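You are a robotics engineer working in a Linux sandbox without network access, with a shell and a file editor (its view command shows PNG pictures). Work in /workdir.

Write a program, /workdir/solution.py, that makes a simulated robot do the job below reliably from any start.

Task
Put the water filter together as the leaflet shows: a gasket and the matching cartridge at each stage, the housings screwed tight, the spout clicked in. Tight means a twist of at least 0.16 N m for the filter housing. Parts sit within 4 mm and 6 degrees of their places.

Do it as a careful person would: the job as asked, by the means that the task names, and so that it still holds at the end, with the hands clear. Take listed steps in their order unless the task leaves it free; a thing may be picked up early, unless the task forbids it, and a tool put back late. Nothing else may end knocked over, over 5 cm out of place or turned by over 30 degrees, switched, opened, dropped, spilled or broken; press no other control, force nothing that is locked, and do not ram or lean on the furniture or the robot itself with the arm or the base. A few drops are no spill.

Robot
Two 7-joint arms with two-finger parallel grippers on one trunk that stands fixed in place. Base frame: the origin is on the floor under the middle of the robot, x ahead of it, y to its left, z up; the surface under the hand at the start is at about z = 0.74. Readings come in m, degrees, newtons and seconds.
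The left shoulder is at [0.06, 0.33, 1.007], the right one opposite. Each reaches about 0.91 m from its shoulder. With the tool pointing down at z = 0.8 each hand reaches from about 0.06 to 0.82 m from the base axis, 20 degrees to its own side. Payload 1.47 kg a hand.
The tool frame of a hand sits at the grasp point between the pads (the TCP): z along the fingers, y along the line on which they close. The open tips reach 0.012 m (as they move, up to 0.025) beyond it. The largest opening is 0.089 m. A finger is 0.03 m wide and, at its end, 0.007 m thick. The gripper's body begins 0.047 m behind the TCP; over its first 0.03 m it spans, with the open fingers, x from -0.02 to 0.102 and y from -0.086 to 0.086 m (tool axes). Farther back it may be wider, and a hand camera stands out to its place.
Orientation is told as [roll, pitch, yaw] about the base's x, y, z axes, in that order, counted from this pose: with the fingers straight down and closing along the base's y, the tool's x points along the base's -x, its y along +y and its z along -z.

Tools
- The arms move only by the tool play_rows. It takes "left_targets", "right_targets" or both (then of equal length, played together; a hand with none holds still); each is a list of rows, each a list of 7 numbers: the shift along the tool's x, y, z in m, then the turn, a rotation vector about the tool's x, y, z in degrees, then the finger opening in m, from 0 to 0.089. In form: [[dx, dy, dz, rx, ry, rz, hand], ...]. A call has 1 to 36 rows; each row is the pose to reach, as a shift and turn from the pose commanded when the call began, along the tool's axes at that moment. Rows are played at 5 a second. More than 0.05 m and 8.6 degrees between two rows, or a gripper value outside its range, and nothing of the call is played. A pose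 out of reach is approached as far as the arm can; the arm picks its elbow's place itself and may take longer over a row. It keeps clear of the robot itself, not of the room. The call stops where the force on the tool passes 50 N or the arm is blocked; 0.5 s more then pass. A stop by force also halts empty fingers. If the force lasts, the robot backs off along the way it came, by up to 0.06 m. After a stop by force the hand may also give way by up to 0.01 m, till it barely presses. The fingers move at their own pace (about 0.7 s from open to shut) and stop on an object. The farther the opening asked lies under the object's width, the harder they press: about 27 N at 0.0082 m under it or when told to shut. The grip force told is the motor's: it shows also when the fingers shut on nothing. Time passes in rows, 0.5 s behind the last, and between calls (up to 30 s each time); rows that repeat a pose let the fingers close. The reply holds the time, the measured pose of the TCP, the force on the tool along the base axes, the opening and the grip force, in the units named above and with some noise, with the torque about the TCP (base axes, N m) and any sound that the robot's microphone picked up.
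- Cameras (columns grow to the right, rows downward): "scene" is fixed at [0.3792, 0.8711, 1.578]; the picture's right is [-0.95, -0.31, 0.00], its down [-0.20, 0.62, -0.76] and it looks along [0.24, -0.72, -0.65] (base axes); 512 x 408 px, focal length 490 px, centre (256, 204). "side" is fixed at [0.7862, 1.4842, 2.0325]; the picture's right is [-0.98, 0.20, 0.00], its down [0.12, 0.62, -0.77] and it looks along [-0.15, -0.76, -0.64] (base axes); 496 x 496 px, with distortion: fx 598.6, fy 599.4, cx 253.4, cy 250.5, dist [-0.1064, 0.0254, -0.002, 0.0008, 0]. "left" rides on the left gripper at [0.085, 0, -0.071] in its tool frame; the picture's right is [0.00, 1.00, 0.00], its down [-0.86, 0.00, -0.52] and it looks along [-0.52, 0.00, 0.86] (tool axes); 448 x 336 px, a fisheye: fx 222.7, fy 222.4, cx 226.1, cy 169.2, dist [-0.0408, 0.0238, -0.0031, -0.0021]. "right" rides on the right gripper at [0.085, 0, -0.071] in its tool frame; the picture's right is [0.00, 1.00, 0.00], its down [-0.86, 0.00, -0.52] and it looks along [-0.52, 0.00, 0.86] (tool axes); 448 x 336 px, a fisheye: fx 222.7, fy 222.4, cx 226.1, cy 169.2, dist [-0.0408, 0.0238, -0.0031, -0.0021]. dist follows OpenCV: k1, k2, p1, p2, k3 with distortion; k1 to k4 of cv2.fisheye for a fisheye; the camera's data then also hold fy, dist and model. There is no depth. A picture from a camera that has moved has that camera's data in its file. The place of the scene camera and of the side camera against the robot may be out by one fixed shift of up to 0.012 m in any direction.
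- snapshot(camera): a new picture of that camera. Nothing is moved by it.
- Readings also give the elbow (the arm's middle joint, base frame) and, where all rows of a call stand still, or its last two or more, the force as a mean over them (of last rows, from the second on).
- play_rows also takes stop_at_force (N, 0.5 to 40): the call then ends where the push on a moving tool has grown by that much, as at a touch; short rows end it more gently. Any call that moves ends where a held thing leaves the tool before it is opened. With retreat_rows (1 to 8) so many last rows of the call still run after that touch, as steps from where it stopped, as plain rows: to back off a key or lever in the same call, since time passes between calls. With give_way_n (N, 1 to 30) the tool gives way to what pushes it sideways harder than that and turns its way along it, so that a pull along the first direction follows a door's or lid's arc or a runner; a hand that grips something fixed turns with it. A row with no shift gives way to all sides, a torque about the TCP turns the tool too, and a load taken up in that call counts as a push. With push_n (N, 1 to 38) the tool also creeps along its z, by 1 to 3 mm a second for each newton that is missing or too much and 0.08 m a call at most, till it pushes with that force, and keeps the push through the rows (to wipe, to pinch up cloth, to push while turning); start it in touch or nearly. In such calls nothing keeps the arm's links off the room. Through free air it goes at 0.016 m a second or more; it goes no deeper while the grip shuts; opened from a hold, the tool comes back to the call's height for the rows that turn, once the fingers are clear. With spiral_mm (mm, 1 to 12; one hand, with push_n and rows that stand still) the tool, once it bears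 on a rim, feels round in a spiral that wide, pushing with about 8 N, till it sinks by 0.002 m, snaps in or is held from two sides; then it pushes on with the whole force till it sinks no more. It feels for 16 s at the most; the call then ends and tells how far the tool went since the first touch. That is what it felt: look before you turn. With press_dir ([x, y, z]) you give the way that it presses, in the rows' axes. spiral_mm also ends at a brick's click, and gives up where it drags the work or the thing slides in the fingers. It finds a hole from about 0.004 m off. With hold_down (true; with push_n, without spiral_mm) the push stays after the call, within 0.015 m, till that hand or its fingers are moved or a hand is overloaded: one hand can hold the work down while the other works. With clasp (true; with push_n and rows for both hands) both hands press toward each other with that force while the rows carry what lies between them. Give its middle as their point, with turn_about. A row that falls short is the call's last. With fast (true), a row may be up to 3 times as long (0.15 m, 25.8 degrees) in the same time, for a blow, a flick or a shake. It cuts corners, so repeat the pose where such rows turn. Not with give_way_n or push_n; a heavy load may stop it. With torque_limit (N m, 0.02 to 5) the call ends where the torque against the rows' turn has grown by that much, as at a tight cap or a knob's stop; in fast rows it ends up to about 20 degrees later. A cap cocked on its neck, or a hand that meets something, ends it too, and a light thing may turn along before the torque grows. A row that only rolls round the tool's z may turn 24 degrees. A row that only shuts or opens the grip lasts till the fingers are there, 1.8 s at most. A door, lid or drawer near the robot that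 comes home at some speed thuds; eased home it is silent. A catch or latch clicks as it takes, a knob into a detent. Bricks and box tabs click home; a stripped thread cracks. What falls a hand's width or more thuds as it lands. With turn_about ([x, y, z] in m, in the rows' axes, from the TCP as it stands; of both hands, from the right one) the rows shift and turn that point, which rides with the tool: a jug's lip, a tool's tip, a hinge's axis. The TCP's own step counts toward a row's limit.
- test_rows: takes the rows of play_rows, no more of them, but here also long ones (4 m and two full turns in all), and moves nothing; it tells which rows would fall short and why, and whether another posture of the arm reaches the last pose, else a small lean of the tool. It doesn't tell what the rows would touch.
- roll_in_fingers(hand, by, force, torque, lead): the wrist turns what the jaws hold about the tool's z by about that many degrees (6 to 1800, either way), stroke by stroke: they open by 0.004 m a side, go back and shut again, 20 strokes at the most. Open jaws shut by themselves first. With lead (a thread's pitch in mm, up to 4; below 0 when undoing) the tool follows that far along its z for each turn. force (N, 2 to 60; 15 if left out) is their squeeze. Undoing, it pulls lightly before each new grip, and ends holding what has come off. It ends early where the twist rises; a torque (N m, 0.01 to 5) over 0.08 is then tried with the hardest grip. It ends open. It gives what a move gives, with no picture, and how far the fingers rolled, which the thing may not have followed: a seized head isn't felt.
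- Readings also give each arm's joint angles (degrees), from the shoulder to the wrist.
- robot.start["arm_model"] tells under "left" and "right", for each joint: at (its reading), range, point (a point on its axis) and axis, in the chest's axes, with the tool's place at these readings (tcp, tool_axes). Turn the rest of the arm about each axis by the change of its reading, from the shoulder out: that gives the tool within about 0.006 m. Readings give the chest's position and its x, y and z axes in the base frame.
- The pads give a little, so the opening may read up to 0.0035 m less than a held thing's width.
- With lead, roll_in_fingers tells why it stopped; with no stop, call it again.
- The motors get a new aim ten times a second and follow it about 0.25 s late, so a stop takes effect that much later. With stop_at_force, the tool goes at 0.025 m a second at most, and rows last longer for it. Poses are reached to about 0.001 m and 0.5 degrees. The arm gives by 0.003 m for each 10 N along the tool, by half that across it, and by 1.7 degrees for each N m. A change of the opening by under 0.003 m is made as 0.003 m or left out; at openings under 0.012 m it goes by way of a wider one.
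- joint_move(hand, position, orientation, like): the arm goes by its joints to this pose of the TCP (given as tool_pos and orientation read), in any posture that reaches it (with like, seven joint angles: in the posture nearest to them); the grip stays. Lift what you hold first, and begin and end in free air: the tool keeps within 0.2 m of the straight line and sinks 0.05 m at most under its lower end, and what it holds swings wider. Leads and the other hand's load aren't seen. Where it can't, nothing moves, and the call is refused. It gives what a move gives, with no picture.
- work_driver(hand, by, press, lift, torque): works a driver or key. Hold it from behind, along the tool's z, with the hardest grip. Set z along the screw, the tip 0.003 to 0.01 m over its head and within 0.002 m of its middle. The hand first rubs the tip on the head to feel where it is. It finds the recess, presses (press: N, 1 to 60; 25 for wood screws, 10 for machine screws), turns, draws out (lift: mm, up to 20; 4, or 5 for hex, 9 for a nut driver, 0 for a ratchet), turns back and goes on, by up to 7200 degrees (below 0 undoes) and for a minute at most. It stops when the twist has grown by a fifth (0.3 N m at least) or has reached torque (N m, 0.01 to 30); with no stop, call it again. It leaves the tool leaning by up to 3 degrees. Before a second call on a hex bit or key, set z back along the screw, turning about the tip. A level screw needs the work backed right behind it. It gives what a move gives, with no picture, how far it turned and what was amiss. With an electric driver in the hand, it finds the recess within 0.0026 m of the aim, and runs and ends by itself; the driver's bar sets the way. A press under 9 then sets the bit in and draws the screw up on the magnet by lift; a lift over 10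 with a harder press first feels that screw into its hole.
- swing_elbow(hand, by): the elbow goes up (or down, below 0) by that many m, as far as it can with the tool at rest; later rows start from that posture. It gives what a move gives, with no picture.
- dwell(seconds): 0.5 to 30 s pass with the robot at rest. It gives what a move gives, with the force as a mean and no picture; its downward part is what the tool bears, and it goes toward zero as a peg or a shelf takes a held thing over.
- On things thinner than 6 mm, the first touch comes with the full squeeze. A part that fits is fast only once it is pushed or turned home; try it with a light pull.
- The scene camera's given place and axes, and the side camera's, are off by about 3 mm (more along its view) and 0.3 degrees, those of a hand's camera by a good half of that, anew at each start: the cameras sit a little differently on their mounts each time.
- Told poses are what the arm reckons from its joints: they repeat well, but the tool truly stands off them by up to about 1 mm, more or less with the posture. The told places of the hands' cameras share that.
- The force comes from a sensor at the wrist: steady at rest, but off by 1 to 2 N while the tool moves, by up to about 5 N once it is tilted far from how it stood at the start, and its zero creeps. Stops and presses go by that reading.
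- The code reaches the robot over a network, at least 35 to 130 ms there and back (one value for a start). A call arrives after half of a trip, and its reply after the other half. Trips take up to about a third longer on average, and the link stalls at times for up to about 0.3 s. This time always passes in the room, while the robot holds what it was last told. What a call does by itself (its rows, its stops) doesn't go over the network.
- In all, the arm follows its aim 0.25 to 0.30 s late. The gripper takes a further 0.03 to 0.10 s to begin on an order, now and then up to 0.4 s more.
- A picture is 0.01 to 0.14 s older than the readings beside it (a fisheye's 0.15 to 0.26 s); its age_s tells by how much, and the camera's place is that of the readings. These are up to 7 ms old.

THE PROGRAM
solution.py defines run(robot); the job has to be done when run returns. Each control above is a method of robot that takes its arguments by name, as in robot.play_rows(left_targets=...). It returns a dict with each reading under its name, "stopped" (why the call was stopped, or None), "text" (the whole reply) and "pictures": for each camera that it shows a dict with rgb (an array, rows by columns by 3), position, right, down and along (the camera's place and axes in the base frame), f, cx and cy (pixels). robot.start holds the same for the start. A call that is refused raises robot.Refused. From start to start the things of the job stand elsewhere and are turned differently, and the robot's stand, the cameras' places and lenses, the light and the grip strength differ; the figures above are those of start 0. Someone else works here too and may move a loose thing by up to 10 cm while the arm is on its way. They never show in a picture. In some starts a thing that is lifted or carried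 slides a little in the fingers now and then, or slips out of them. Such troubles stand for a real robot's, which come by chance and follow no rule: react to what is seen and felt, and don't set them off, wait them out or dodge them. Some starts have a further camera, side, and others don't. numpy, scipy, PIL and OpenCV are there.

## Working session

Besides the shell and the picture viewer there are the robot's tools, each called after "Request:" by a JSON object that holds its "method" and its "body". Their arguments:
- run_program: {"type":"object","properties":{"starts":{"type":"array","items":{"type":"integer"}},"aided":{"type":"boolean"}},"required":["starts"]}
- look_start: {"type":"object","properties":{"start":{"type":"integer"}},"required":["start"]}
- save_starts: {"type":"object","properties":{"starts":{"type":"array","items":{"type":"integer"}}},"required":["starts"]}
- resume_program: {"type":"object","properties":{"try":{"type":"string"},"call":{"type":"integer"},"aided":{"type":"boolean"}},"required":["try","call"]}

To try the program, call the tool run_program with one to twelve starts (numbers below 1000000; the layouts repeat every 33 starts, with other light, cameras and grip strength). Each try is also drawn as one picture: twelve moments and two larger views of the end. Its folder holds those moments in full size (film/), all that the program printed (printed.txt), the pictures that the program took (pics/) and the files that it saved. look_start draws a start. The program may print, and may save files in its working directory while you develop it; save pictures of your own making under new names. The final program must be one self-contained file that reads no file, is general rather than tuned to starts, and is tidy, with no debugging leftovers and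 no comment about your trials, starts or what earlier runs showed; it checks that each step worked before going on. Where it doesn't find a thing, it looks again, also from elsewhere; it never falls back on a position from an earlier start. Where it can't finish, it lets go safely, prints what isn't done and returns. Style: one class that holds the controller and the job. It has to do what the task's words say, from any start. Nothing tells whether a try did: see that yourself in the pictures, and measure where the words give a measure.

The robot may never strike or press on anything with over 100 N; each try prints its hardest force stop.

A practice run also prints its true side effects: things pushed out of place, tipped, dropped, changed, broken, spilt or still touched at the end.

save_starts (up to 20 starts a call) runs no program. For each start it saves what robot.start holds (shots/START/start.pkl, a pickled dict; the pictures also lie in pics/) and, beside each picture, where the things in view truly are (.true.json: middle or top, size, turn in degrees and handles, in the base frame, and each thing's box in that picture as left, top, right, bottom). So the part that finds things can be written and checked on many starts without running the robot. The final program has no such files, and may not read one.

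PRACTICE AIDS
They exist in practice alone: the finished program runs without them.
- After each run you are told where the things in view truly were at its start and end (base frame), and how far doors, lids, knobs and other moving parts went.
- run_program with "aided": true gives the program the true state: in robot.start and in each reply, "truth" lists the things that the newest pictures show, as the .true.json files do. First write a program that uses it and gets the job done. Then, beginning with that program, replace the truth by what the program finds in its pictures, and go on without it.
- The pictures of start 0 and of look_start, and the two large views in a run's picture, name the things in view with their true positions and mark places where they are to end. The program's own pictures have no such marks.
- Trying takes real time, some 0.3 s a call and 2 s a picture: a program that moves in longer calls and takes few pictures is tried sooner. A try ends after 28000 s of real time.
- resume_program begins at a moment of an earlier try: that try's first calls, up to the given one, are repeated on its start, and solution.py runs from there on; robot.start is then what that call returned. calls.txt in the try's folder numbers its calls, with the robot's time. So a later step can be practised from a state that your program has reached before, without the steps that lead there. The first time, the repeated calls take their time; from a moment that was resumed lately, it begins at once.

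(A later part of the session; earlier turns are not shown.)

```bash
cd /workdir && cat src/c_motion.py src/d_seeing.py
```

```text
class FilterAssembler:
    """The controller of both arms, what they see, and the job."""

    def __init__(self, robot):
        self.robot = robot
        self.readings = dict(robot.start)
        self.aim = {hand: self.pose(hand) for hand in HANDS}
        self.opening = {hand: WIDE_OPEN for hand in HANDS}
        self.load = {hand: None for hand in HANDS}
        self.mounting = {hand: np.zeros(6) for hand in HANDS}
        self.table_middle = 0.0
        self.base = None
        self.loose = []
        self.fitted = []
        self.cartridges = CARTRIDGES
        self.last_seen = np.zeros(3)
        self.viewpoints = VIEWPOINTS
        self.rolled = dict.fromkeys(STAGES, 0.0)
        self.setbacks = []
        self.heard = ""

    # ------------------------------------------------------------------ readings and rows

    def pose(self, hand):
        angles = Rotation.from_euler("xyz", self.readings[hand + "_orientation"], degrees=True)
        return np.array(self.readings[hand + "_tool_pos"], float), angles.as_matrix() @ FINGERS_DOWN

    def gap(self, hand):
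        return self.readings[hand + "_finger_gap"]

    def joints(self, hand):
        return self.readings[hand + "_joint angles"]

    def held(self, hand):
        """The hand's load where it is now."""
        return moved(self.load[hand], self.pose(hand))

    def command(self, name, **arguments):
        reply = getattr(self.robot, name)(**arguments)
        self.readings.update(reply)
        self.heard += str(reply.get("heard", ""))
        return reply

    def rows(self, hand, poses):
        start, axes = self.aim[hand]
        rows, last = [], np.zeros(3)
        for p, frame in poses:
            swing = Rotation.from_matrix(axes.T @ frame).as_rotvec(degrees=True)
            last = min((swing, swing - 360 * unit(swing)), key=lambda v: np.linalg.norm(v - last))
            rows.append([*map(float, axes.T @ (p - start)), *map(float, last), float(self.opening[hand])])
        return rows

    def follow(self, hand, poses, **options):
        """Plays the poses as rows. The reply tells under "arrived" whether the last one was reached."""
        while True:
            rows = self.rows(hand, poses[:36])
            count = next((i for i, row in enumerate(rows) if np.linalg.norm(row[3:6]) > 165), len(rows))
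            reply = self.command("play_rows", **{hand + "_targets": rows[:count]}, **options)
            self.aim[hand], poses = poses[count - 1], poses[count:]
            reply["arrived"] = not reply["stopped"] and self.lag(hand) < 4
            if reply["stopped"] or "push_n" in options or self.lag(hand) > 1.5:
                self.aim[hand] = self.pose(hand)
            self.check_load(hand)
            if reply["stopped"] and (not options or self.load[hand] and "held thing left" in reply["stopped"]):
                raise RuntimeError(f"the {hand} arm was stopped: {reply['stopped']}")
            if not poses or not reply["arrived"]:
                return reply

    def grips(self, hand):
        return self.readings[hand + "_finger_force"] > 0.9 and self.gap(hand) > 0.004

    def check_load(self, hand):
        part = self.load[hand]
        if part and not self.grips(hand):
            self.command("dwell", seconds=1.0)
            if not self.grips(hand):
                self.last_seen, self.load[hand] = self.held(hand).foot, None
                raise RuntimeError(f"the {part.kind} slipped out of the fingers")

    def lag(self, hand):
        """How far the tool stands from its aim, in millimetres or in degrees."""
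        (p, frame), (aim, aim_frame) = self.pose(hand), self.aim[hand]
        return max(1000 * np.linalg.norm(p - aim), np.degrees(Rotation.from_matrix(frame.T @ aim_frame).magnitude()))

    def glide(self, hand, p=None, frame=None, step=0.03, rest=0, **options):
        """A short straight move, then `rest` rows standing still."""
        start, axes = self.aim[hand]
        shift = np.zeros(3) if p is None else p - start
        swing = np.zeros(3) if frame is None else Rotation.from_matrix(axes.T @ frame).as_rotvec()
        count = int(max(1, np.ceil(np.linalg.norm(shift) / step), np.ceil(np.degrees(np.linalg.norm(swing)) / 7)))
        poses = [(start + shift * t, axes @ Rotation.from_rotvec(swing * t).as_matrix())
                 for t in np.arange(1, count + 1) / count]
        return self.follow(hand, poses + poses[-1:] * rest, **options)

    def shift(self, hand, by, **options):
        return self.glide(hand, self.aim[hand][0] + by, **options)

    def settle(self, hand, p, frame):
        """Goes to a pose nearby, and makes up for what the arm misses it by."""
        self.glide(hand, p, frame, step=0.015, rest=2)
        for _ in range(3):
            miss = p - self.pose(hand)[0]
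            if np.linalg.norm(miss) < 0.0003:
                break
            self.shift(hand, miss, rest=2)

    def set_fingers(self, hand, opening, rest=2):
        self.opening[hand] = opening
        return self.glide(hand, rest=rest)

    def down(self, hand):
        """The way down in the tool's axes."""
        return [float(v) for v in -self.aim[hand][1][2]]

    # ------------------------------------------------------------------ reach and room

    @staticmethod
    def wrist(hand, p, fingers):
        """How far the arm is stretched, and the way from the tool's axis to the wrist joint."""
        arm = p - WRIST_LENGTH * fingers - SHOULDER[hand]
        inward = unit(np.cross(np.cross(UP, arm), fingers))
        return np.linalg.norm(arm + WRIST_OFFSET * inward, axis=-1), inward

    @staticmethod
    def crosswise(hand, p, fingers):
        """How far the fingers point across the arm's plane; at 1 the wrist locks."""
        return abs((unit(np.cross(UP, p - WRIST_LENGTH * fingers - SHOULDER[hand])) * fingers).sum(-1))

    def reaches(self, hand, p, frame):
        return self.wrist(hand, p, frame[:, 2])[0] <= MAX_STRETCH

    def twist(self, hand, p, frame):
        """The roll of the tool against the arm; the last joint has its stops near 0 and 360."""
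        inward = self.wrist(hand, p, frame[:, 2])[1]
        return np.degrees(np.arctan2(-np.cross(inward, frame[:, 0]) @ frame[:, 2], inward @ frame[:, 0])) % 360

    def twist_now(self, hand):
        twist = self.twist(hand, *self.aim[hand])
        by_joint = 180 + self.joints(hand)[6] * side_of(hand)
        return twist + 360 * round((by_joint - twist) / 360)

    def clearance(self, hand, poses, spheres, ignore=None):
        """The least room at each pose round these spheres, which ride with the tool, and round the wrist joint."""
        places, frames = (np.array(column) for column in zip(*poses))
        fingers = frames[:, :, 2]
        inward = self.wrist(hand, places, fingers)[1]
        joint = places - WRIST_LENGTH * fingers + WRIST_OFFSET * inward
        wrist = np.stack([joint, joint + WRIST_BULGE * side_of(hand) * np.cross(fingers, inward)], 1)
        points = np.hstack([places[:, None] + spheres[:, :3] @ frames.transpose(0, 2, 1), wrist])
        return (self.room(points, ignore) - np.r_[spheres[:, 3], WRIST_RADIUS, WRIST_RADIUS]).min(1)

    def bulk(self, hand):
        """The gripper and its load as spheres."""
        if self.load[hand]:
            return np.vstack([gripper_spheres(self.gap(hand)), part_spheres(self.load[hand])])
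        return gripper_spheres(self.opening[hand])

    def room(self, points, ignore=None):
        """The distance from each point to the table, the leaflet, the fridge or the nearest known thing."""
        x, y, z = np.moveaxis(points - [0, self.table_middle, 0], -1, 0)
        furniture = [prism_distance(TABLE_FRONT - x, z, 0, TABLE),
                     prism_distance(np.maximum(LEAFLET_FOOT + 0.01 - x, abs(y) - 0.35), z, 0, TABLE + 0.27),
                     prism_distance(np.maximum(TABLE_FRONT + 0.07 - x, y + TABLE_HALF_WIDTH + 0.01), z, 0, 2)]
        return np.min(furniture + [distance_to(thing, points) for thing in self.things(ignore)], 0)

    def things(self, but=None):
        """Everything that is known to stand on the table."""
        fitted = [moved(part, pose_of(self.base)) for part in self.fitted if part is not but]
        return [thing for thing in (self.base, *self.loose) if thing and thing is not but] + fitted

    def on_base(self, y, z, x=0.0):
        return self.base.foot + self.base.axes @ [x, y, z - TABLE]

    def seat(self, kind, y):
        """A part as it sits in its place on the base."""
        return new_part(kind, self.on_base(y, HEIGHTS[kind][1]), self.base.axes)

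    # ------------------------------------------------------------------ travelling

    def leg(self, hand, start, end, step, angle_step):
        """Evenly spaced poses from one (position, finger direction, twist) to another."""
        def poses_at(shares):
            p, fingers, twist = (a + (b - a) * shares[:, None] for a, b in zip(start, end))
            fingers = unit(fingers)
            inward = self.wrist(hand, p, fingers)[1]
            x = np.cos(np.radians(twist)) * inward - np.sin(np.radians(twist)) * np.cross(fingers, inward)
            return p, np.stack([x, np.cross(fingers, x), fingers], -1)

        shares = np.linspace(0, 1, 61)
        p, frames = poses_at(shares)
        turns = np.degrees(Rotation.from_matrix(frames[:-1].transpose(0, 2, 1) @ frames[1:]).magnitude())
        effort = np.r_[0, np.cumsum(np.maximum(np.linalg.norm(p[1] - p[0]) / step, turns / angle_step) + 1e-9)]
        marks = np.linspace(0, effort[-1], int(np.ceil(effort[-1])) + 1)[1:]
        return list(zip(*poses_at(np.interp(marks, effort, shares))))

    def drawn_in(self, hand, p, fingers, stretch=MAX_STRETCH - 0.004):
        """The point moved towards the shoulder until the arm reaches it with no more than this stretch."""
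        while self.wrist(hand, p, fingers)[0] > stretch:
            p = p + 0.005 * unit(at_height(SHOULDER[hand] - p, 0))
        return p

    def routes(self, hand, start, end, aside, rises):
        """Ways from start to end: straight, over the top, or round by the table's front; after a step aside."""
        for way in heading(np.arange(0, 360, 45.0 if aside else 360.0)):
            out = (start[0] + aside * way, *start[1:])
            yield [start, out, end]
            for height in max(start[0][2], end[0][2]) + np.array(rises):
                first, last = [(self.drawn_in(hand, at_height(p, height), fingers), fingers, twist)
                               for p, fingers, twist in (out, end)]
                yield [start, out, first, last, end]
                for detour in DETOURS if self.load[hand] and not aside else [0]:
                    beside = (self.drawn_in(hand, first[0] + [0, detour, 0], first[1]), *first[1:])
                    before = [(np.array([min(p[0], TABLE_FRONT + 0.08), p[1], p[2]]), fingers, twist)
                              for p, fingers, twist in (beside, last)]
                    yield [start, out, first, beside, *before, last, end]

    def route_is_free(self, hand, route, margin):
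        """Whether the route is in reach and keeps the margin; near its ends, a share of the room that there is."""
        bulk = self.bulk(hand)
        ends = [self.clearance(hand, self.leg(hand, stop, stop, 1, 1), bulk)[0] for stop in (route[0], route[-1])]
        if ends[1] < 0:
            return False
        for a, b in zip(route, route[1:]):
            poses = self.leg(hand, a, b, 0.012, 5)
            places, fingers = np.array([p for p, _ in poses]), np.array([frame[:, 2] for _, frame in poses])
            needed = np.full(len(poses), margin)
            for stop, room in zip((route[0], route[-1]), ends):
                sideways = np.linalg.norm((places - stop[0])[:, :2], axis=1)
                needed = np.minimum(needed, min(0.6 * room, room - 0.001) + 0.2 * np.maximum(sideways - 0.02, 0))
            if (self.wrist(hand, places, fingers)[0].max() > MAX_STRETCH + 0.004
                    or self.crosswise(hand, places, fingers).max() > 0.9
                    or (self.clearance(hand, poses, bulk) < needed).any()):
                return False
        return True

    def arm_can(self, hand, poses):
        picks = np.unique(np.linspace(0, len(poses) - 1, 30).round().astype(int))
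        reply = self.robot.test_rows(**{hand + "_targets": self.rows(hand, [poses[i] for i in picks])})
        return "fall short" not in reply["text"]

    def travel(self, hand, p, frame):
        """Takes the tool to the pose by a way that is free and in reach. Tells whether it got there."""
        if not self.load[hand] and self.is_contorted(hand):
            self.straighten(hand)
        now = self.twist_now(hand)
        twist = self.twist(hand, p, frame)
        twists = sorted((t for t in (twist - 360, twist, twist + 360) if -10 < t < 370), key=lambda t: abs(t - now))
        start = (self.aim[hand][0], self.aim[hand][1][:, 2], now)
        for (margin, *manner), twist in product(LOADED_MANNERS if self.load[hand] else EMPTY_MANNERS, twists):
            free = (route for route in self.routes(hand, start, (p, frame[:, 2], twist), *manner)
                    if self.route_is_free(hand, route, margin))
            for route, _ in zip(free, range(3)):
                poses = []
                for a, b in zip(route, route[1:]):
                    if np.linalg.norm(a[0] - b[0]) > 1e-4 or a[2] != b[2] or b is route[-1]:
                        poses += self.leg(hand, a, b, 0.032 if self.load[hand] else 0.045, 8)
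                        poses.append(poses[-1])
                if self.arm_can(hand, poses):
                    return self.follow(hand, poses)["arrived"]
        return False

    def swing_to(self, hand, p, frame):
        """Goes to the pose by the joints, into the posture with the elbow on top. Only for free air."""
        side = side_of(hand)
        like = [-side * bearing(p - SHOULDER[hand]), 25, 0, 90, 0, 65, side * (self.twist(hand, p, frame) - 180)]
        angles = Rotation.from_matrix(frame @ FINGERS_DOWN).as_euler("xyz", degrees=True)
        try:
            reply = self.command("joint_move", hand=hand, position=[float(v) for v in p],
                                 orientation=[float(v) for v in angles], like=[float(v) for v in like])
        except self.robot.Refused:
            return False
        self.aim[hand] = (p, frame)
        if reply["stopped"] or self.lag(hand) > 1:
            self.aim[hand] = self.pose(hand)
        if reply["stopped"]:
            raise RuntimeError(f"the {hand} arm was stopped: {reply['stopped']}")
        return True

    def is_contorted(self, hand):
        """Whether the elbow or the wrist has turned over, or would on the way to pointing down."""
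        _, _, upper_arm, _, forearm, wrist, _ = self.joints(hand)
        return abs(upper_arm) > 80 or abs(forearm) > 110 or wrist < 10

    def parking(self, hand):
        twist = np.clip(self.twist_now(hand), 30, 330)
        return PARKING[hand], tool_frame(bearing(PARKING[hand] - SHOULDER[hand]) + twist)
< truncated lines 288-312 >
...2]), frame) else []

    def look_at(self, hand, target, yaw, distance, steepness):
        """Looks at the target from `steepness` above the level, clear of the fingers."""
        frame = tool_frame(yaw, max(0.0, 70 - steepness))
        eye = target + distance * (np.sin(np.radians(steepness)) * UP - np.cos(np.radians(steepness)) * heading(yaw))
        return self.look_from(hand, eye - frame @ CAMERA_PLACE, frame)

    def occluders(self, part):
        return self.things(part) + [self.held(hand) for hand in HANDS if self.load[hand]]

    def borne_out(self, part, views, others, searching=False):
        """Whether the views prove the part. More is asked in a search than in a look at where it should be."""
        if not views:
            return False
        if not searching:
            return score_of(part, views, others) > PROOF[part.kind][2]
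        (share, edges, contrast), (least_edges, least_contrast, _) = evidence(part, views, others), PROOF[part.kind]
        is_unmistakable = part.kind == "housing" and edges > 0.66
        return share > 0.15 and (is_unmistakable or edges > least_edges and contrast > least_contrast)

    def known(self, kind):
        return [thing for thing in self.loose if thing.kind == kind]

    def forget(self, part):
        self.loose = [thing for thing in self.loose if thing is not part]

    def tray_under(self, p):
        return next((tray for tray in self.known("tray") if distance_to(tray, at_height(p, TABLE)) < 0.001), None)

    def floor_under(self, points):
        """The height of the table, or of the base or tray on it, under each point."""
        return TABLE + np.max([high * (plan < 0) for thing in (self.base, *self.known("tray"))
                               for plan, _, high in prisms_of(thing, *local_coordinates(thing, points))], 0)

    def rest(self, part):
        """Lets a ring, or a round part that seems about upright, come to rest on what is under it."""
        tray, level = self.tray_under(part.foot), lean_of(part) < 6
        square = tray.axes if tray else np.eye(3)
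        if level:
            part.foot, part.axes = at_height(middle(part), part.foot[2]), square
        rim = part.foot + 0.9 * SIZE[part.kind][0] * heading(np.arange(0, 360, 5.0)) @ part.axes.T
        floor = self.floor_under(rim)
        if part.kind == "gasket":
            part.axes = turn_between(UP, part.axes[:, 2]) @ square
            part.foot[2] += max((rise for rise in floor - rim[:, 2] if abs(rise) < 0.005), default=0.0)
        elif level:
            part.foot[2] = min((floor.min(), RIB_TOP if tray else BOSS_TOP), key=lambda z: abs(z - part.foot[2]))

    def locate(self, part, views):
        """Fits a resting thing to the views, and tells whether it is really there."""
        others, in_holder = self.occluders(part), part.kind == "spout" and lean_of(part) < 25
        if part.kind in ("base", "tray"):
            refine(part, views, (0.004, 0.004, 0, 0, 0, 2), (6, 3, 2, 2), others)
        elif in_holder and lean_of(part) < 6:
            refine(part, views, (0.002, 0.002, 0.0005, 1, 1, 3), (3, 2, 2), others)
        else:
            if len(views) > 1:
                if part.kind == "gasket":
                    rings = [part] + [new_part("gasket", part.foot, turn(way, 13)) for way in heading(ALL_ROUND[::4])]
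                    part.foot, part.axes = pose_of(best_fit(rings, views, (0.005, 0.005, 0.004, 6, 6, 1), others))
                for _ in range(1 + (lean_of(part) > 45)):
                    refine(part, views, (0.005, 0.005, 0.003, 4, 4, 6), others=others)
                self.rest(part)
            refine(part, views, (0.003, 0.003, 0.0002, 0, 0, 3 * (lean_of(part) > 45)), others=others)
        return self.borne_out(part, views, others, searching=len(views) > 1 and not in_holder)

    def crowds(self, part):
        """Whether the thing would lie where another one is, on the table's edge or in the leaflet."""
        if part.kind == "tray":
            return any(distance_to(thing, part.foot) < 0.05 for thing in (self.base, *self.known("tray")))
        spheres, centre, brink = part_spheres(part), middle(part), TABLE_FRONT + 0.027 - 0.022 * abs(part.axes[0, 2])
        if not brink < centre[0] < LEAFLET_FOOT - 0.014 or spheres[:, 0].max() > LEAFLET_FOOT + 0.004:
            return True
        return any(np.linalg.norm(middle(thing) - centre) < 0.02
                   or (distance_to(thing, spheres[:, :3]) - spheres[:, 3]).min() < -0.004
                   for thing in self.things() if thing.kind != "tray")

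    def rests_well(self, part):
        """Whether a cartridge or housing is neither sunk in nor in the air; one that lies needs two supports."""
        spheres = part_spheres(part)
        gaps = self.room(spheres[:, :3]) - spheres[:, 3]
        halves = np.array_split(gaps, 2 if lean_of(part) > 45 else 1)
        return gaps.min() > -0.012 and all(half.min() < 0.008 for half in halves)

    def is_plausible(self, part):
        return not self.crowds(part) and (part.kind not in CYLINDERS or self.rests_well(part))

    def candidates(self, kind, scans):
        """Where a thing of this kind may be, each with the views that show the place."""
        if kind == "spout":
            for tray, (views, low, high) in product(self.known("tray"), scans):
                if (low < tray.foot[:2]).all() and (tray.foot[:2] < high).all():
                    for foot, lean in ((SPOUT_HOLDER, 2), (SPOUT_HOLDER + [0.004, 0, 0.016], 16)):
                        yield moved(new_part(kind, foot, turn([0, -1, 0], lean)), pose_of(tray)), views
        found = [(score, part, views) for views, low, high in scans for score, part in guesses(kind, views, low, high)]
        tried = []
        for _, part, views in sorted(found, key=lambda entry: -entry[0])[:300]:
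            is_new = all(np.linalg.norm(middle(part) - p) > 0.008 for p in tried)
            if is_new and len(tried) < 12 and self.is_plausible(part):
                tried.append(middle(part))
                yield part, views

    def sort_ends(self, housing, views):
        """A lying housing as it really lies. Its white ends look much alike, so one may be taken for the other."""
        length = SIZE["housing"][1]
        in_line = [new_part("housing", along(housing, way * (length - 0.016)), housing.axes) for way in (1, -1)]
        in_line = [part for part in in_line if self.locate(part, views) and self.is_plausible(part)]
        housing = best_fit([housing, *in_line], views, np.zeros(6), self.things())
        if has_cap_at_foot(housing, views):
            housing = new_part("housing", along(housing, length), housing.axes * [1, -1, -1])
            self.locate(housing, views)
        return housing

    def take_stock(self, scans):
        """Checks the known things against the scans, and looks in them for the missing ones."""
        for thing, (views, low, high) in product(list(self.loose), scans):
            if (low < thing.foot[:2]).all() and (thing.foot[:2] < high).all() and not self.locate(thing, views):
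                self.forget(thing)
        for kind in COUNT:
            for part, views in self.candidates(kind, scans) if self.missing(kind) else ():
                if self.locate(part, views) and self.is_plausible(part):
                    self.loose.append(self.sort_ends(part, views) if kind == "housing" and lean_of(part) > 45 else part)
                if not self.missing(kind):
                    break

    def missing(self, kind):
        accounted_for = self.loose + self.fitted + [load for load in self.load.values() if load]
        return COUNT[kind] - sum(thing.kind == kind for thing in accounted_for)

    def scan(self, offset, yaws, distance, ahead):
        """Views of one part of the table from several sides, and the corners of that part."""
        y = self.table_middle + offset
        hand = "left" if y > 0 else "right"
        centre = np.array([ahead if offset else ahead - 0.08, y, 0.77])
        views = [view for yaw in yaws for view in self.look_at(hand, centre, side_of(hand) * yaw, distance, 62)]
        if len(views) < 2:
            raise RuntimeError("the table can't be looked over")
        return views, np.array([TABLE_FRONT + 0.005, y - 0.2]), np.array([LEAFLET_FOOT + 0.02, y + 0.2])

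    def search(self, kind, near):
        """Looks over the table, first round `near`, till all things of this kind are found.

        Each search begins from other sides than the one before.
        """
        offsets = sorted((-0.35, 0, 0.35), key=lambda offset: abs(self.table_middle + offset - near[1]))
        self.viewpoints = self.viewpoints[::-1]
        for viewpoints, offset in product(self.viewpoints[::-1], offsets):
            if self.missing(kind):
                self.take_stock([self.scan(offset, *viewpoints)])
        if not self.known(kind):
            raise RuntimeError(f"no {kind} is to be found")

    def find_base(self, hand):
        side = side_of(hand)
        for y, yaw in ((0.1, 0), (0.2, -20), (0.0, 20)):
            views = self.look_from(hand, np.array([0.48, side * y, 1.03]), tool_frame(side * yaw, 12))
            bases = [new_part("base", *pose_of(self.base))] if self.base else []
            bases += [base for _, base in guesses("base", views, (0.5, -0.25), (0.8, 0.25))[:5]] if views else []
            others = self.occluders(self.base)
            for base in bases:
                refine(base, views, (0.01, 0.01, 0, 0, 0, 3), (8, 5, 3, 2), others)
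            bases = [base for base in bases if self.borne_out(base, views, others, searching=True)]
            if bases:
                self.base = max(bases, key=lambda base: score_of(base, views, others))
                return views
        raise RuntimeError("the filter's base is not to be found")

    def check_base(self, hand):
        """Fits the base anew to what this hand sees of it, which also takes out most of the arm's own error."""
        views = [self.look(hand)]
        if evidence(self.base, views, self.occluders(self.base))[0] > 0.2 and not self.locate(self.base, views):
            self.find_base(hand)
            raise RuntimeError("the base is not where it was")
        return views

    def fit_load(self, hand, views, slides, swings, play):
        """The best fit of the load to the views, among these slides and swings in the fingers, and its score."""
        (p, frame), others = self.pose(hand), self.things()
        pads, across = p + 0.012 * frame[:, 2], frame[:, 1]
        parts = [moved(self.load[hand], (pads + swung @ (p - pads - slide * UP), swung @ frame))
                 for slide, swung in product(slides, [turn(across, swing) for swing in swings])]
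        sideways = unit(np.cross(across, parts[0].axes[:, 2]))
        part = best_fit(parts, views, (0.0025, 0.0007, play, 0.7, 2.5, 0.5), others,
                        np.c_[sideways, across, np.cross(sideways, across)])
        return moved(part, inverse((p, frame))), score_of(part, views, others)

    def load_has_shifted(self, hand, views):
        """Whether the load has plainly slid or swung in the fingers; if so, it is known anew."""
        score = self.fit_load(hand, views, [0], [0], 0.001)[1]
        if score < PROOF[self.load[hand].kind][2] + 0.1:
            load, better = self.fit_load(hand, views, np.arange(-0.006, 0.031, 0.006), range(-40, 41, 5), 0.003)
            if better > max(score + 0.25, PROOF[load.kind][2]):
                self.load[hand] = load
                return True
        return False

    def inspect_load(self, hand):
        """Finds how the load really sits in the fingers. Tells whether that is about as it was.

        The fingers hide the spout, and the palm a part that is held by its side: the other hand looks at those too.
        """
        load, views = self.load[hand], [self.look(hand)]
        if load.kind == "spout" or angle_between(load.axes[:, 2], -UP) > 35:
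            for view in self.look_at(other(hand), middle(self.held(hand)), 58 * side_of(hand), 0.32, 30):
                mask_gripper(view, self.pose(hand), self.gap(hand))
                views.append(view)
            self.park(other(hand))
        shifted = load.kind != "gasket" and self.load_has_shifted(hand, views)
        if load.kind == "gasket":
            fitted, score = self.fit_load(hand, views, (0, 0.005, -0.005), (0, -6, 6, -14, 14), 0.003)
        elif len(views) > 1:
            fitted, score = self.fit_load(hand, views, (0, -0.006, 0.006, -0.012, 0.012), (0, -3, 3, -7, 7), 0.003)
        else:
            fitted, score = self.fit_load(hand, views, [0], [0], 0.0005)
        if score > PROOF[load.kind][2]:
            self.load[hand] = fitted
        return not shifted

    def calibrate(self, hand):
        """Finds the base, and how the camera really sits on the hand, by turning the hand over the base."""
        views = self.find_base(hand)
        self.table_middle = self.base.foot[1]
        side = side_of(hand)
        p = np.array([self.base.foot[0] - 0.025, self.table_middle + side * 0.05, 0.925])
        frames = [tool_frame(bearing(p - SHOULDER[hand]) + 180 + side * twist) for twist in range(160, -161, -80)]
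        views += self.look_from(hand, p, frames[0])
        views += [self.look(hand) for frame in frames[1:] if self.swing_to(hand, p, frame)]
        spread = (0.01, 0.01, 0.0007, 0.2, 0.2, 3)
        self.mounting[hand] += refine(self.base, views, spread, (8, 5, 3, 2, 2), camera_spread=1)
        self.base = new_part("base", at_height(self.base.foot, TABLE), turn(UP, bearing(self.base.axes[:, 0])))
        if len(views) < 4 or not self.borne_out(self.base, views, (), searching=True):
            raise RuntimeError(f"the {hand} camera doesn't agree with its hand")

    def read_labels(self):
        """The cartridge that each stage takes, by the coloured marks on the base's front, or else as on the leaflet."""
        marks = np.array([[self.on_base(stage + y, z, -BASE_HALF[0]) for y in (0.029, 0.033) for z in (0.756, 0.76)]
                          for stage in STAGES])
        for hand, yaw in (("left", 0), ("left", -20), ("right", 15)):
            for view in self.look_at(hand, marks.mean((0, 1)), yaw, 0.22, 40):
                pixels = project(view, marks)
                light, blue = (sample(image, pixels).mean(1) for image in (view.rgb.max(-1), view.maps["blue"]))
                darkest = np.argmin(light + 255 * (blue == blue.max()))
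                if blue.max() > 0.5 and light[darkest] < 0.6 * light.max():
                    return [{darkest: "carbon", blue.argmax(): "mineral"}.get(i, "sediment") for i in range(3)]
        return CARTRIDGES

    def survey(self):
        scans = []
        for hand, offset in (("right", -0.35), ("left", 0.35)):
            self.calibrate(hand)
            scans.append(self.scan(offset, *VIEWPOINTS[0]))
        self.take_stock(scans)
        self.cartridges = self.read_labels()
```

```bash
cd /workdir && cat src/e_handling.py
```

```text
    # ------------------------------------------------------------------ choosing grips

    def effort(self, hand, p, frame, rise, load, ignore):
        """How awkward it is to stand at this pose, to rise from it and to back off; infinite if it can't be done."""
        crosswise, twist = self.crosswise(hand, p, frame[:, 2]), self.twist(hand, p, frame)
        if crosswise > 0.75 or not self.reaches(hand, p + rise * UP, frame) or not self.reaches(hand, p, frame):
            return np.inf
        poses = [(p + way, frame) for way in (0, rise / 2 * UP, rise * UP, -0.03 * frame[:, 2], -0.06 * frame[:, 2])]
        room = self.clearance(hand, poses, gripper_spheres(OPENINGS[grasp_of(load)][0]), ignore).min()
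        if room < 0.0015:
            return np.inf
        setbacks = sum(who == hand and np.linalg.norm(place - p) < 0.15 and np.trace(axes.T @ frame) > 2.8
                       for who, place, axes in self.setbacks)
        return (2500 * max(0.0, 0.012 - room) + 25 * crosswise ** 2 + 15 * setbacks
                + 0.02 * abs(twist - self.twist_now(hand)) + 0.3 * max(0.0, abs(twist - 180) - 160))

    def grip(self, part, drop, aside, spin, lean):
        """The part as a load, held so that the fingertips are clear of what it rests on."""
        frame, (wide, _, width) = tool_frame(spin, lean), OPENINGS[WALL if aside else part.kind]
        point = aside * frame[:, 1] + [-0.012 * (part.kind == "spout" and abs(lean) < 45), 0, SIZE[part.kind][1] - drop]
        p, axes = chained(pose_of(part), (point, frame))
        sweep = np.outer((1, -1), np.linspace(width / 2 + 0.003, wide / 2 + 0.008, 8)).ravel()
        tips = p + lattice(np.linspace(-0.016, 0.016, 10), sweep, [0.012], 0)[:, :3] @ axes.T
        height = (tips[:, 2] - self.floor_under(tips)).min() - 0.001
        depth = tip_reach(width) - 0.012 - height / max(-axes[2, 2], 0.1)
        depth = max(depth + 0.001, 0.018) if aside else np.clip(depth, 0, 0.022)
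        return new_part(part.kind, *inverse((point - depth * frame[:, 2], frame)))

    def placements(self, hand, load, berth, steepest):
        """The poses of the tool that put this load at the berth, the handiest first."""
        foot, found = berth.foot + 0.03 * UP * (grasp_of(load) == WALL), []
        if angle_between(load.axes[:, 2], -UP) <= steepest:
            for spin in berth.spins:
                pose = tool_for(new_part(load.kind, foot, self.base.axes @ turn(UP, spin)), load)
                found.append((self.effort(hand, *pose, berth.hover - foot[2], load, berth.support), pose))
        return handiest(found)

    def lift_for(self, part):
        """How far a part has to rise to be clear of what it stands on or in."""
        on_base = distance_to(self.base, at_height(part.foot, BASE_TOP)) < 0.001
        return max(0.06 if part.kind == "spout" else 0.02, (HEIGHTS[part.kind][0] - part.foot[2]) * on_base)

    def grip_effort(self, hand, part, load):
        """How awkward it is to take the part as this load; a ring also has to lie well between the pads."""
        (p, frame), by_wall = tool_for(part, load), grasp_of(load) == WALL
        shallowness = max(0.0, middle(load)[2]) * (part.kind == "gasket")
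        if shallowness > 0.029:
            return np.inf
        doubt = 2000 * shallowness + 40 * by_wall + 100 * (shallowness > (0.026 if by_wall else 0.021))
        return (self.effort(hand, p, frame, self.lift_for(part), load, part) + doubt
                + 40 * abs(frame[2, 1]) + 30 * np.linalg.norm(p - SHOULDER[hand]))

    def plans(self, part, berth, steepest):
        """The hands and holds that take the part to the berth, if there is one, the handiest first."""
        found = []
        for drop, aside, lean, spins in HOLDS[part.kind]:
            uphill = {spin: part.axes[2] @ tool_frame(spin, lean) for spin in spins}
            loads = [self.grip(part, drop, aside, spin, lean) for spin, (_, closing, fingers) in uphill.items()
                     if abs(lean) <= steepest and fingers < -0.68 and abs(closing) < 0.3]
            for hand in HANDS:
                picks = [(self.grip_effort(hand, part, load) + 0.4 * abs(lean), load) for load in loads]
                for effort, load in sorted(picks, key=lambda entry: entry[0])[:2]:
                    if effort < np.inf and (not berth or self.placements(hand, load, berth, steepest)):
                        found.append((effort, (hand, load)))
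        return handiest(found)

    def berth(self, kind, y, any_way_round=False):
        """The place on the base that a part is carried to."""
        hover, z = HEIGHTS[kind]
        return SimpleNamespace(kind=kind, y=y, foot=self.on_base(y, BOSS_TOP if kind == "gasket" else z), hover=hover,
                               spins=ALL_ROUND if any_way_round or kind != "spout" else [0], support=self.base)

    def free_spots(self, kind):
        """Places on the table in front of the base where there is room for a part, and both hands can reach it."""
        spots = [np.array([TABLE_FRONT + 0.085, y, TABLE]) for y in (0, -0.08, 0.08, -0.15, 0.15, -0.22, 0.22)]
        return [SimpleNamespace(kind=kind, foot=p, hover=TABLE + 0.025, spins=ALL_ROUND, support=None) for p in spots
                if min(distance_to(thing, p + 0.01 * UP) for thing in self.things()) > 0.05]

    def stands(self, kind):
        """Places where a part can stand while the hand takes a new hold."""
        return [self.berth(kind, SOCKET, any_way_round=True)] if kind == "spout" else self.free_spots(kind)

    # ------------------------------------------------------------------ taking and carrying

    def approach(self, hand, part, load, back):
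        """Stands `back` behind the grip and looks at the part once more. Tells whether the hand got there."""
        p, frame = tool_for(part, load)
        views = self.look_from(hand, p - back * frame[:, 2], frame)
        if views and not self.locate(part, views):
            self.forget(part)
            raise RuntimeError(f"the {part.kind} is not where it was")
        return bool(views)

    def close_on(self, hand, grasp, p, frame):
        """Puts the open fingers round a part, and shuts them; for a ring's wall they go on to what it lies on."""
        (wide, shut, width), fingers = OPENINGS[grasp], frame[:, 2]
        self.settle(hand, p - 0.035 * fingers, frame)
        self.shift(hand, (0.0375 if grasp == WALL else 0.035) * fingers, step=0.005, rest=1, stop_at_force=6)
        if (p - self.pose(hand)[0]) @ fingers > 0.003:
            raise RuntimeError(f"the fingers met something on their way to the {grasp}")
        self.set_fingers(hand, shut, rest=4)
        too_stiff = grasp == "gasket" and self.readings[hand + "_finger_force"] > 8
        if not self.grips(hand) or abs(self.gap(hand) - width) > 0.005 or too_stiff:
            self.set_fingers(hand, wide)
            raise RuntimeError(f"the fingers missed the {grasp}")

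    def lift(self, hand):
        """Lifts the load clear. A housing that has met its thread would take the base along, and is let go."""
        part = self.held(hand)
        rise = self.lift_for(part)
        guard = {"stop_at_force": 4} if part.kind == "housing" and rise > 0.06 and lean_of(part) < 15 else {}
        if self.shift(hand, rise * UP, step=0.01, **guard)["stopped"]:
            self.let_go(hand)
            raise RuntimeError("the housing holds on to the base")

    def is_round_boss(self, part, y):
        """Whether this is a ring that lies round the boss of that stage, or hangs on it."""
        return part.kind == "gasket" and np.linalg.norm((part.foot - self.on_base(y, TABLE))[:2]) < 0.017

    def fetch(self, berth):
        """Picks up a part for the berth, with a grip that serves there or else at a stand. Gives the hand."""
        kind = berth.kind
        if self.missing(kind):
            self.search(kind, self.last_seen)
        parts = sorted((part for part in self.known(kind) if not any(self.is_round_boss(part, y) for y in STAGES)),
                       key=lambda part: (lean_of(part) > 45, np.linalg.norm(part.foot - berth.foot)))
        goals = [(berth, 26)] + [(stand, 110) for stand in self.stands(kind)[:2]] + [(None, 110)]
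        for (goal, steepest), part in product(goals, parts):
            self.last_seen = part.foot
            for hand, load in self.plans(part, goal, steepest)[:5]:
                self.opening[hand] = OPENINGS[grasp_of(load)][0]
                near = all(self.approach(hand, part, load, back) for back in (0.13, 0.06))
                if near and self.arm_can(hand, [tool_for(part, load)]):
                    self.forget(part)
                    self.close_on(hand, grasp_of(load), *tool_for(part, load))
                    self.load[hand] = load
                    self.lift(hand)
                    return hand
        self.loose = [thing for thing in self.loose if thing.kind != kind]
        raise RuntimeError(f"there is no way to take the {kind}")

    def upright_at(self, hand, foot, frame=None):
        """The pose of the tool, near `frame`, at which its load stands upright with its foot at this place."""
        frame = self.aim[hand][1] if frame is None else frame
        frame = turn_between(frame @ self.load[hand].axes[:, 2], UP) @ frame
        return foot - frame @ self.load[hand].foot, frame

    def prove_hold(self, hand, berth):
        """Touches the table with the load to learn how far it has slid, and looks how it leans.

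        Tells whether the hold is good enough to go on with.
        """
        spots = sorted(self.free_spots(berth.kind), key=lambda spot: abs(spot.foot[1] - berth.foot[1]))
        for spot, (_, frame) in product(spots[:3], self.placements(hand, self.load[hand], berth, 32)[:3]):
            if self.travel(hand, *self.upright_at(hand, spot.foot + 0.028 * UP, frame)):
                slide = self.touch(hand, TABLE)
                self.shift(hand, 0.02 * UP, step=0.01, rest=2)
                return self.inspect_load(hand) and slide < 0.006
        return False

    def hover(self, hand, berth, steepest=32):
        """Holds the load right over its berth. Tells whether this hold allows that.

        A part that can roll is raised over the base's front edge: should it fall there, it tips forward
        and can't roll towards the edge of the table.
        """
        ledge = self.on_base(berth.y, BASE_TOP + 0.012, -BASE_HALF[0] - SIZE[berth.kind][0] / 2)
        for _, frame in self.placements(hand, self.load[hand], berth, steepest)[:4]:
            if berth.kind in CYLINDERS:
                self.travel(hand, *self.upright_at(hand, ledge, frame))
            if self.travel(hand, *self.upright_at(hand, at_height(berth.foot, berth.hover), frame)):
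                self.glide(hand, rest=1)
                views = self.check_base(hand)
                if berth.kind == "spout":
                    self.inspect_load(hand)
                elif berth.kind in CYLINDERS and self.load_has_shifted(hand, views):
                    return False
                self.settle(hand, *self.upright_at(hand, self.on_base(berth.y, berth.hover)))
                return True
        return False

    def touch(self, hand, level):
        """Lowers the load onto a surface at this height. Gives how much lower it hangs than was thought."""
        slide = self.lower(hand, level - 0.014) - level
        self.load[hand].foot = self.load[hand].foot - slide * self.pose(hand)[1][2]
        return slide

    def lower(self, hand, z, step=0.002, force=4):
        """Lowers the load till its foot is at this height or it touches. Gives the height of its foot."""
        self.shift(hand, (z - self.held(hand).foot[2]) * UP, step=step, rest=1, stop_at_force=force)
        return self.held(hand).foot[2]

    def let_go(self, hand):
        """Opens the fingers and draws them off the part. Gives the part."""
        part, grasp = self.held(hand), grasp_of(self.load[hand])
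        self.last_seen, self.load[hand] = part.foot, None
        self.set_fingers(hand, OPENINGS[grasp][0], rest=3)
        self.withdraw(hand)
        return part

    def withdraw(self, hand, back=0.06):
        p, frame = self.aim[hand]
        self.glide(hand, self.drawn_in(hand, p - back * frame[:, 2], frame[:, 2]), step=0.012, rest=1)

    def set_down(self, hand):
        """Stands the load on a free spot of the table, or the spout loosely in its socket."""
        load = self.load[hand]
        for stand in self.stands(load.kind):
            if load.kind == "spout":
                if self.hover(hand, stand, 115):
                    self.find_socket(hand)
                    self.loose.append(self.let_go(hand))
                    return
            elif any(self.travel(hand, p + 0.025 * UP, frame)
                     for p, frame in self.placements(hand, load, stand, 115)[:3]):
                self.glide(hand, rest=1)
                self.inspect_load(hand)
                self.glide(hand, *self.upright_at(hand, stand.foot + 0.015 * UP), rest=1)
                self.lower(hand, TABLE - 0.015)
                self.loose.append(new_part(load.kind, at_height(self.let_go(hand).foot, TABLE)))
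                return
        self.lay_down(hand)

    def lay_down(self, hand):
        """Puts the load on a free spot of the table as it hangs, with its top towards the robot if it lies."""
        load, frame = self.load[hand], self.aim[hand][1]
        if lean_of(self.held(hand)) > 45:
            frame = turn(UP, 180 - bearing(frame @ load.axes[:, 2])) @ frame
        spheres = part_spheres(moved(load, (0 * UP, frame)))
        lowest = at_height(spheres.mean(0), (spheres[:, 2] - spheres[:, 3]).min())
        for spot in self.free_spots(load.kind):
            if self.travel(hand, spot.foot + 0.025 * UP - lowest, frame):
                self.lower(hand, self.held(hand).foot[2] - 0.035)
                self.loose.append(self.let_go(hand))
                return
        raise RuntimeError("there is no place to put the part down")

    def bring(self, berth):
        """Gets a part to hover over the berth, taking a new hold on the way if need be. Gives the hand."""
        for _ in range(4):
            hand = next((hand for hand in HANDS if self.load[hand]), None) or self.fetch(berth)
            if (berth.kind not in CYLINDERS or self.prove_hold(hand, berth)) and self.hover(hand, berth):
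                return hand
            self.set_down(hand)
        raise RuntimeError(f"the {berth.kind} can't be brought to its place")
```

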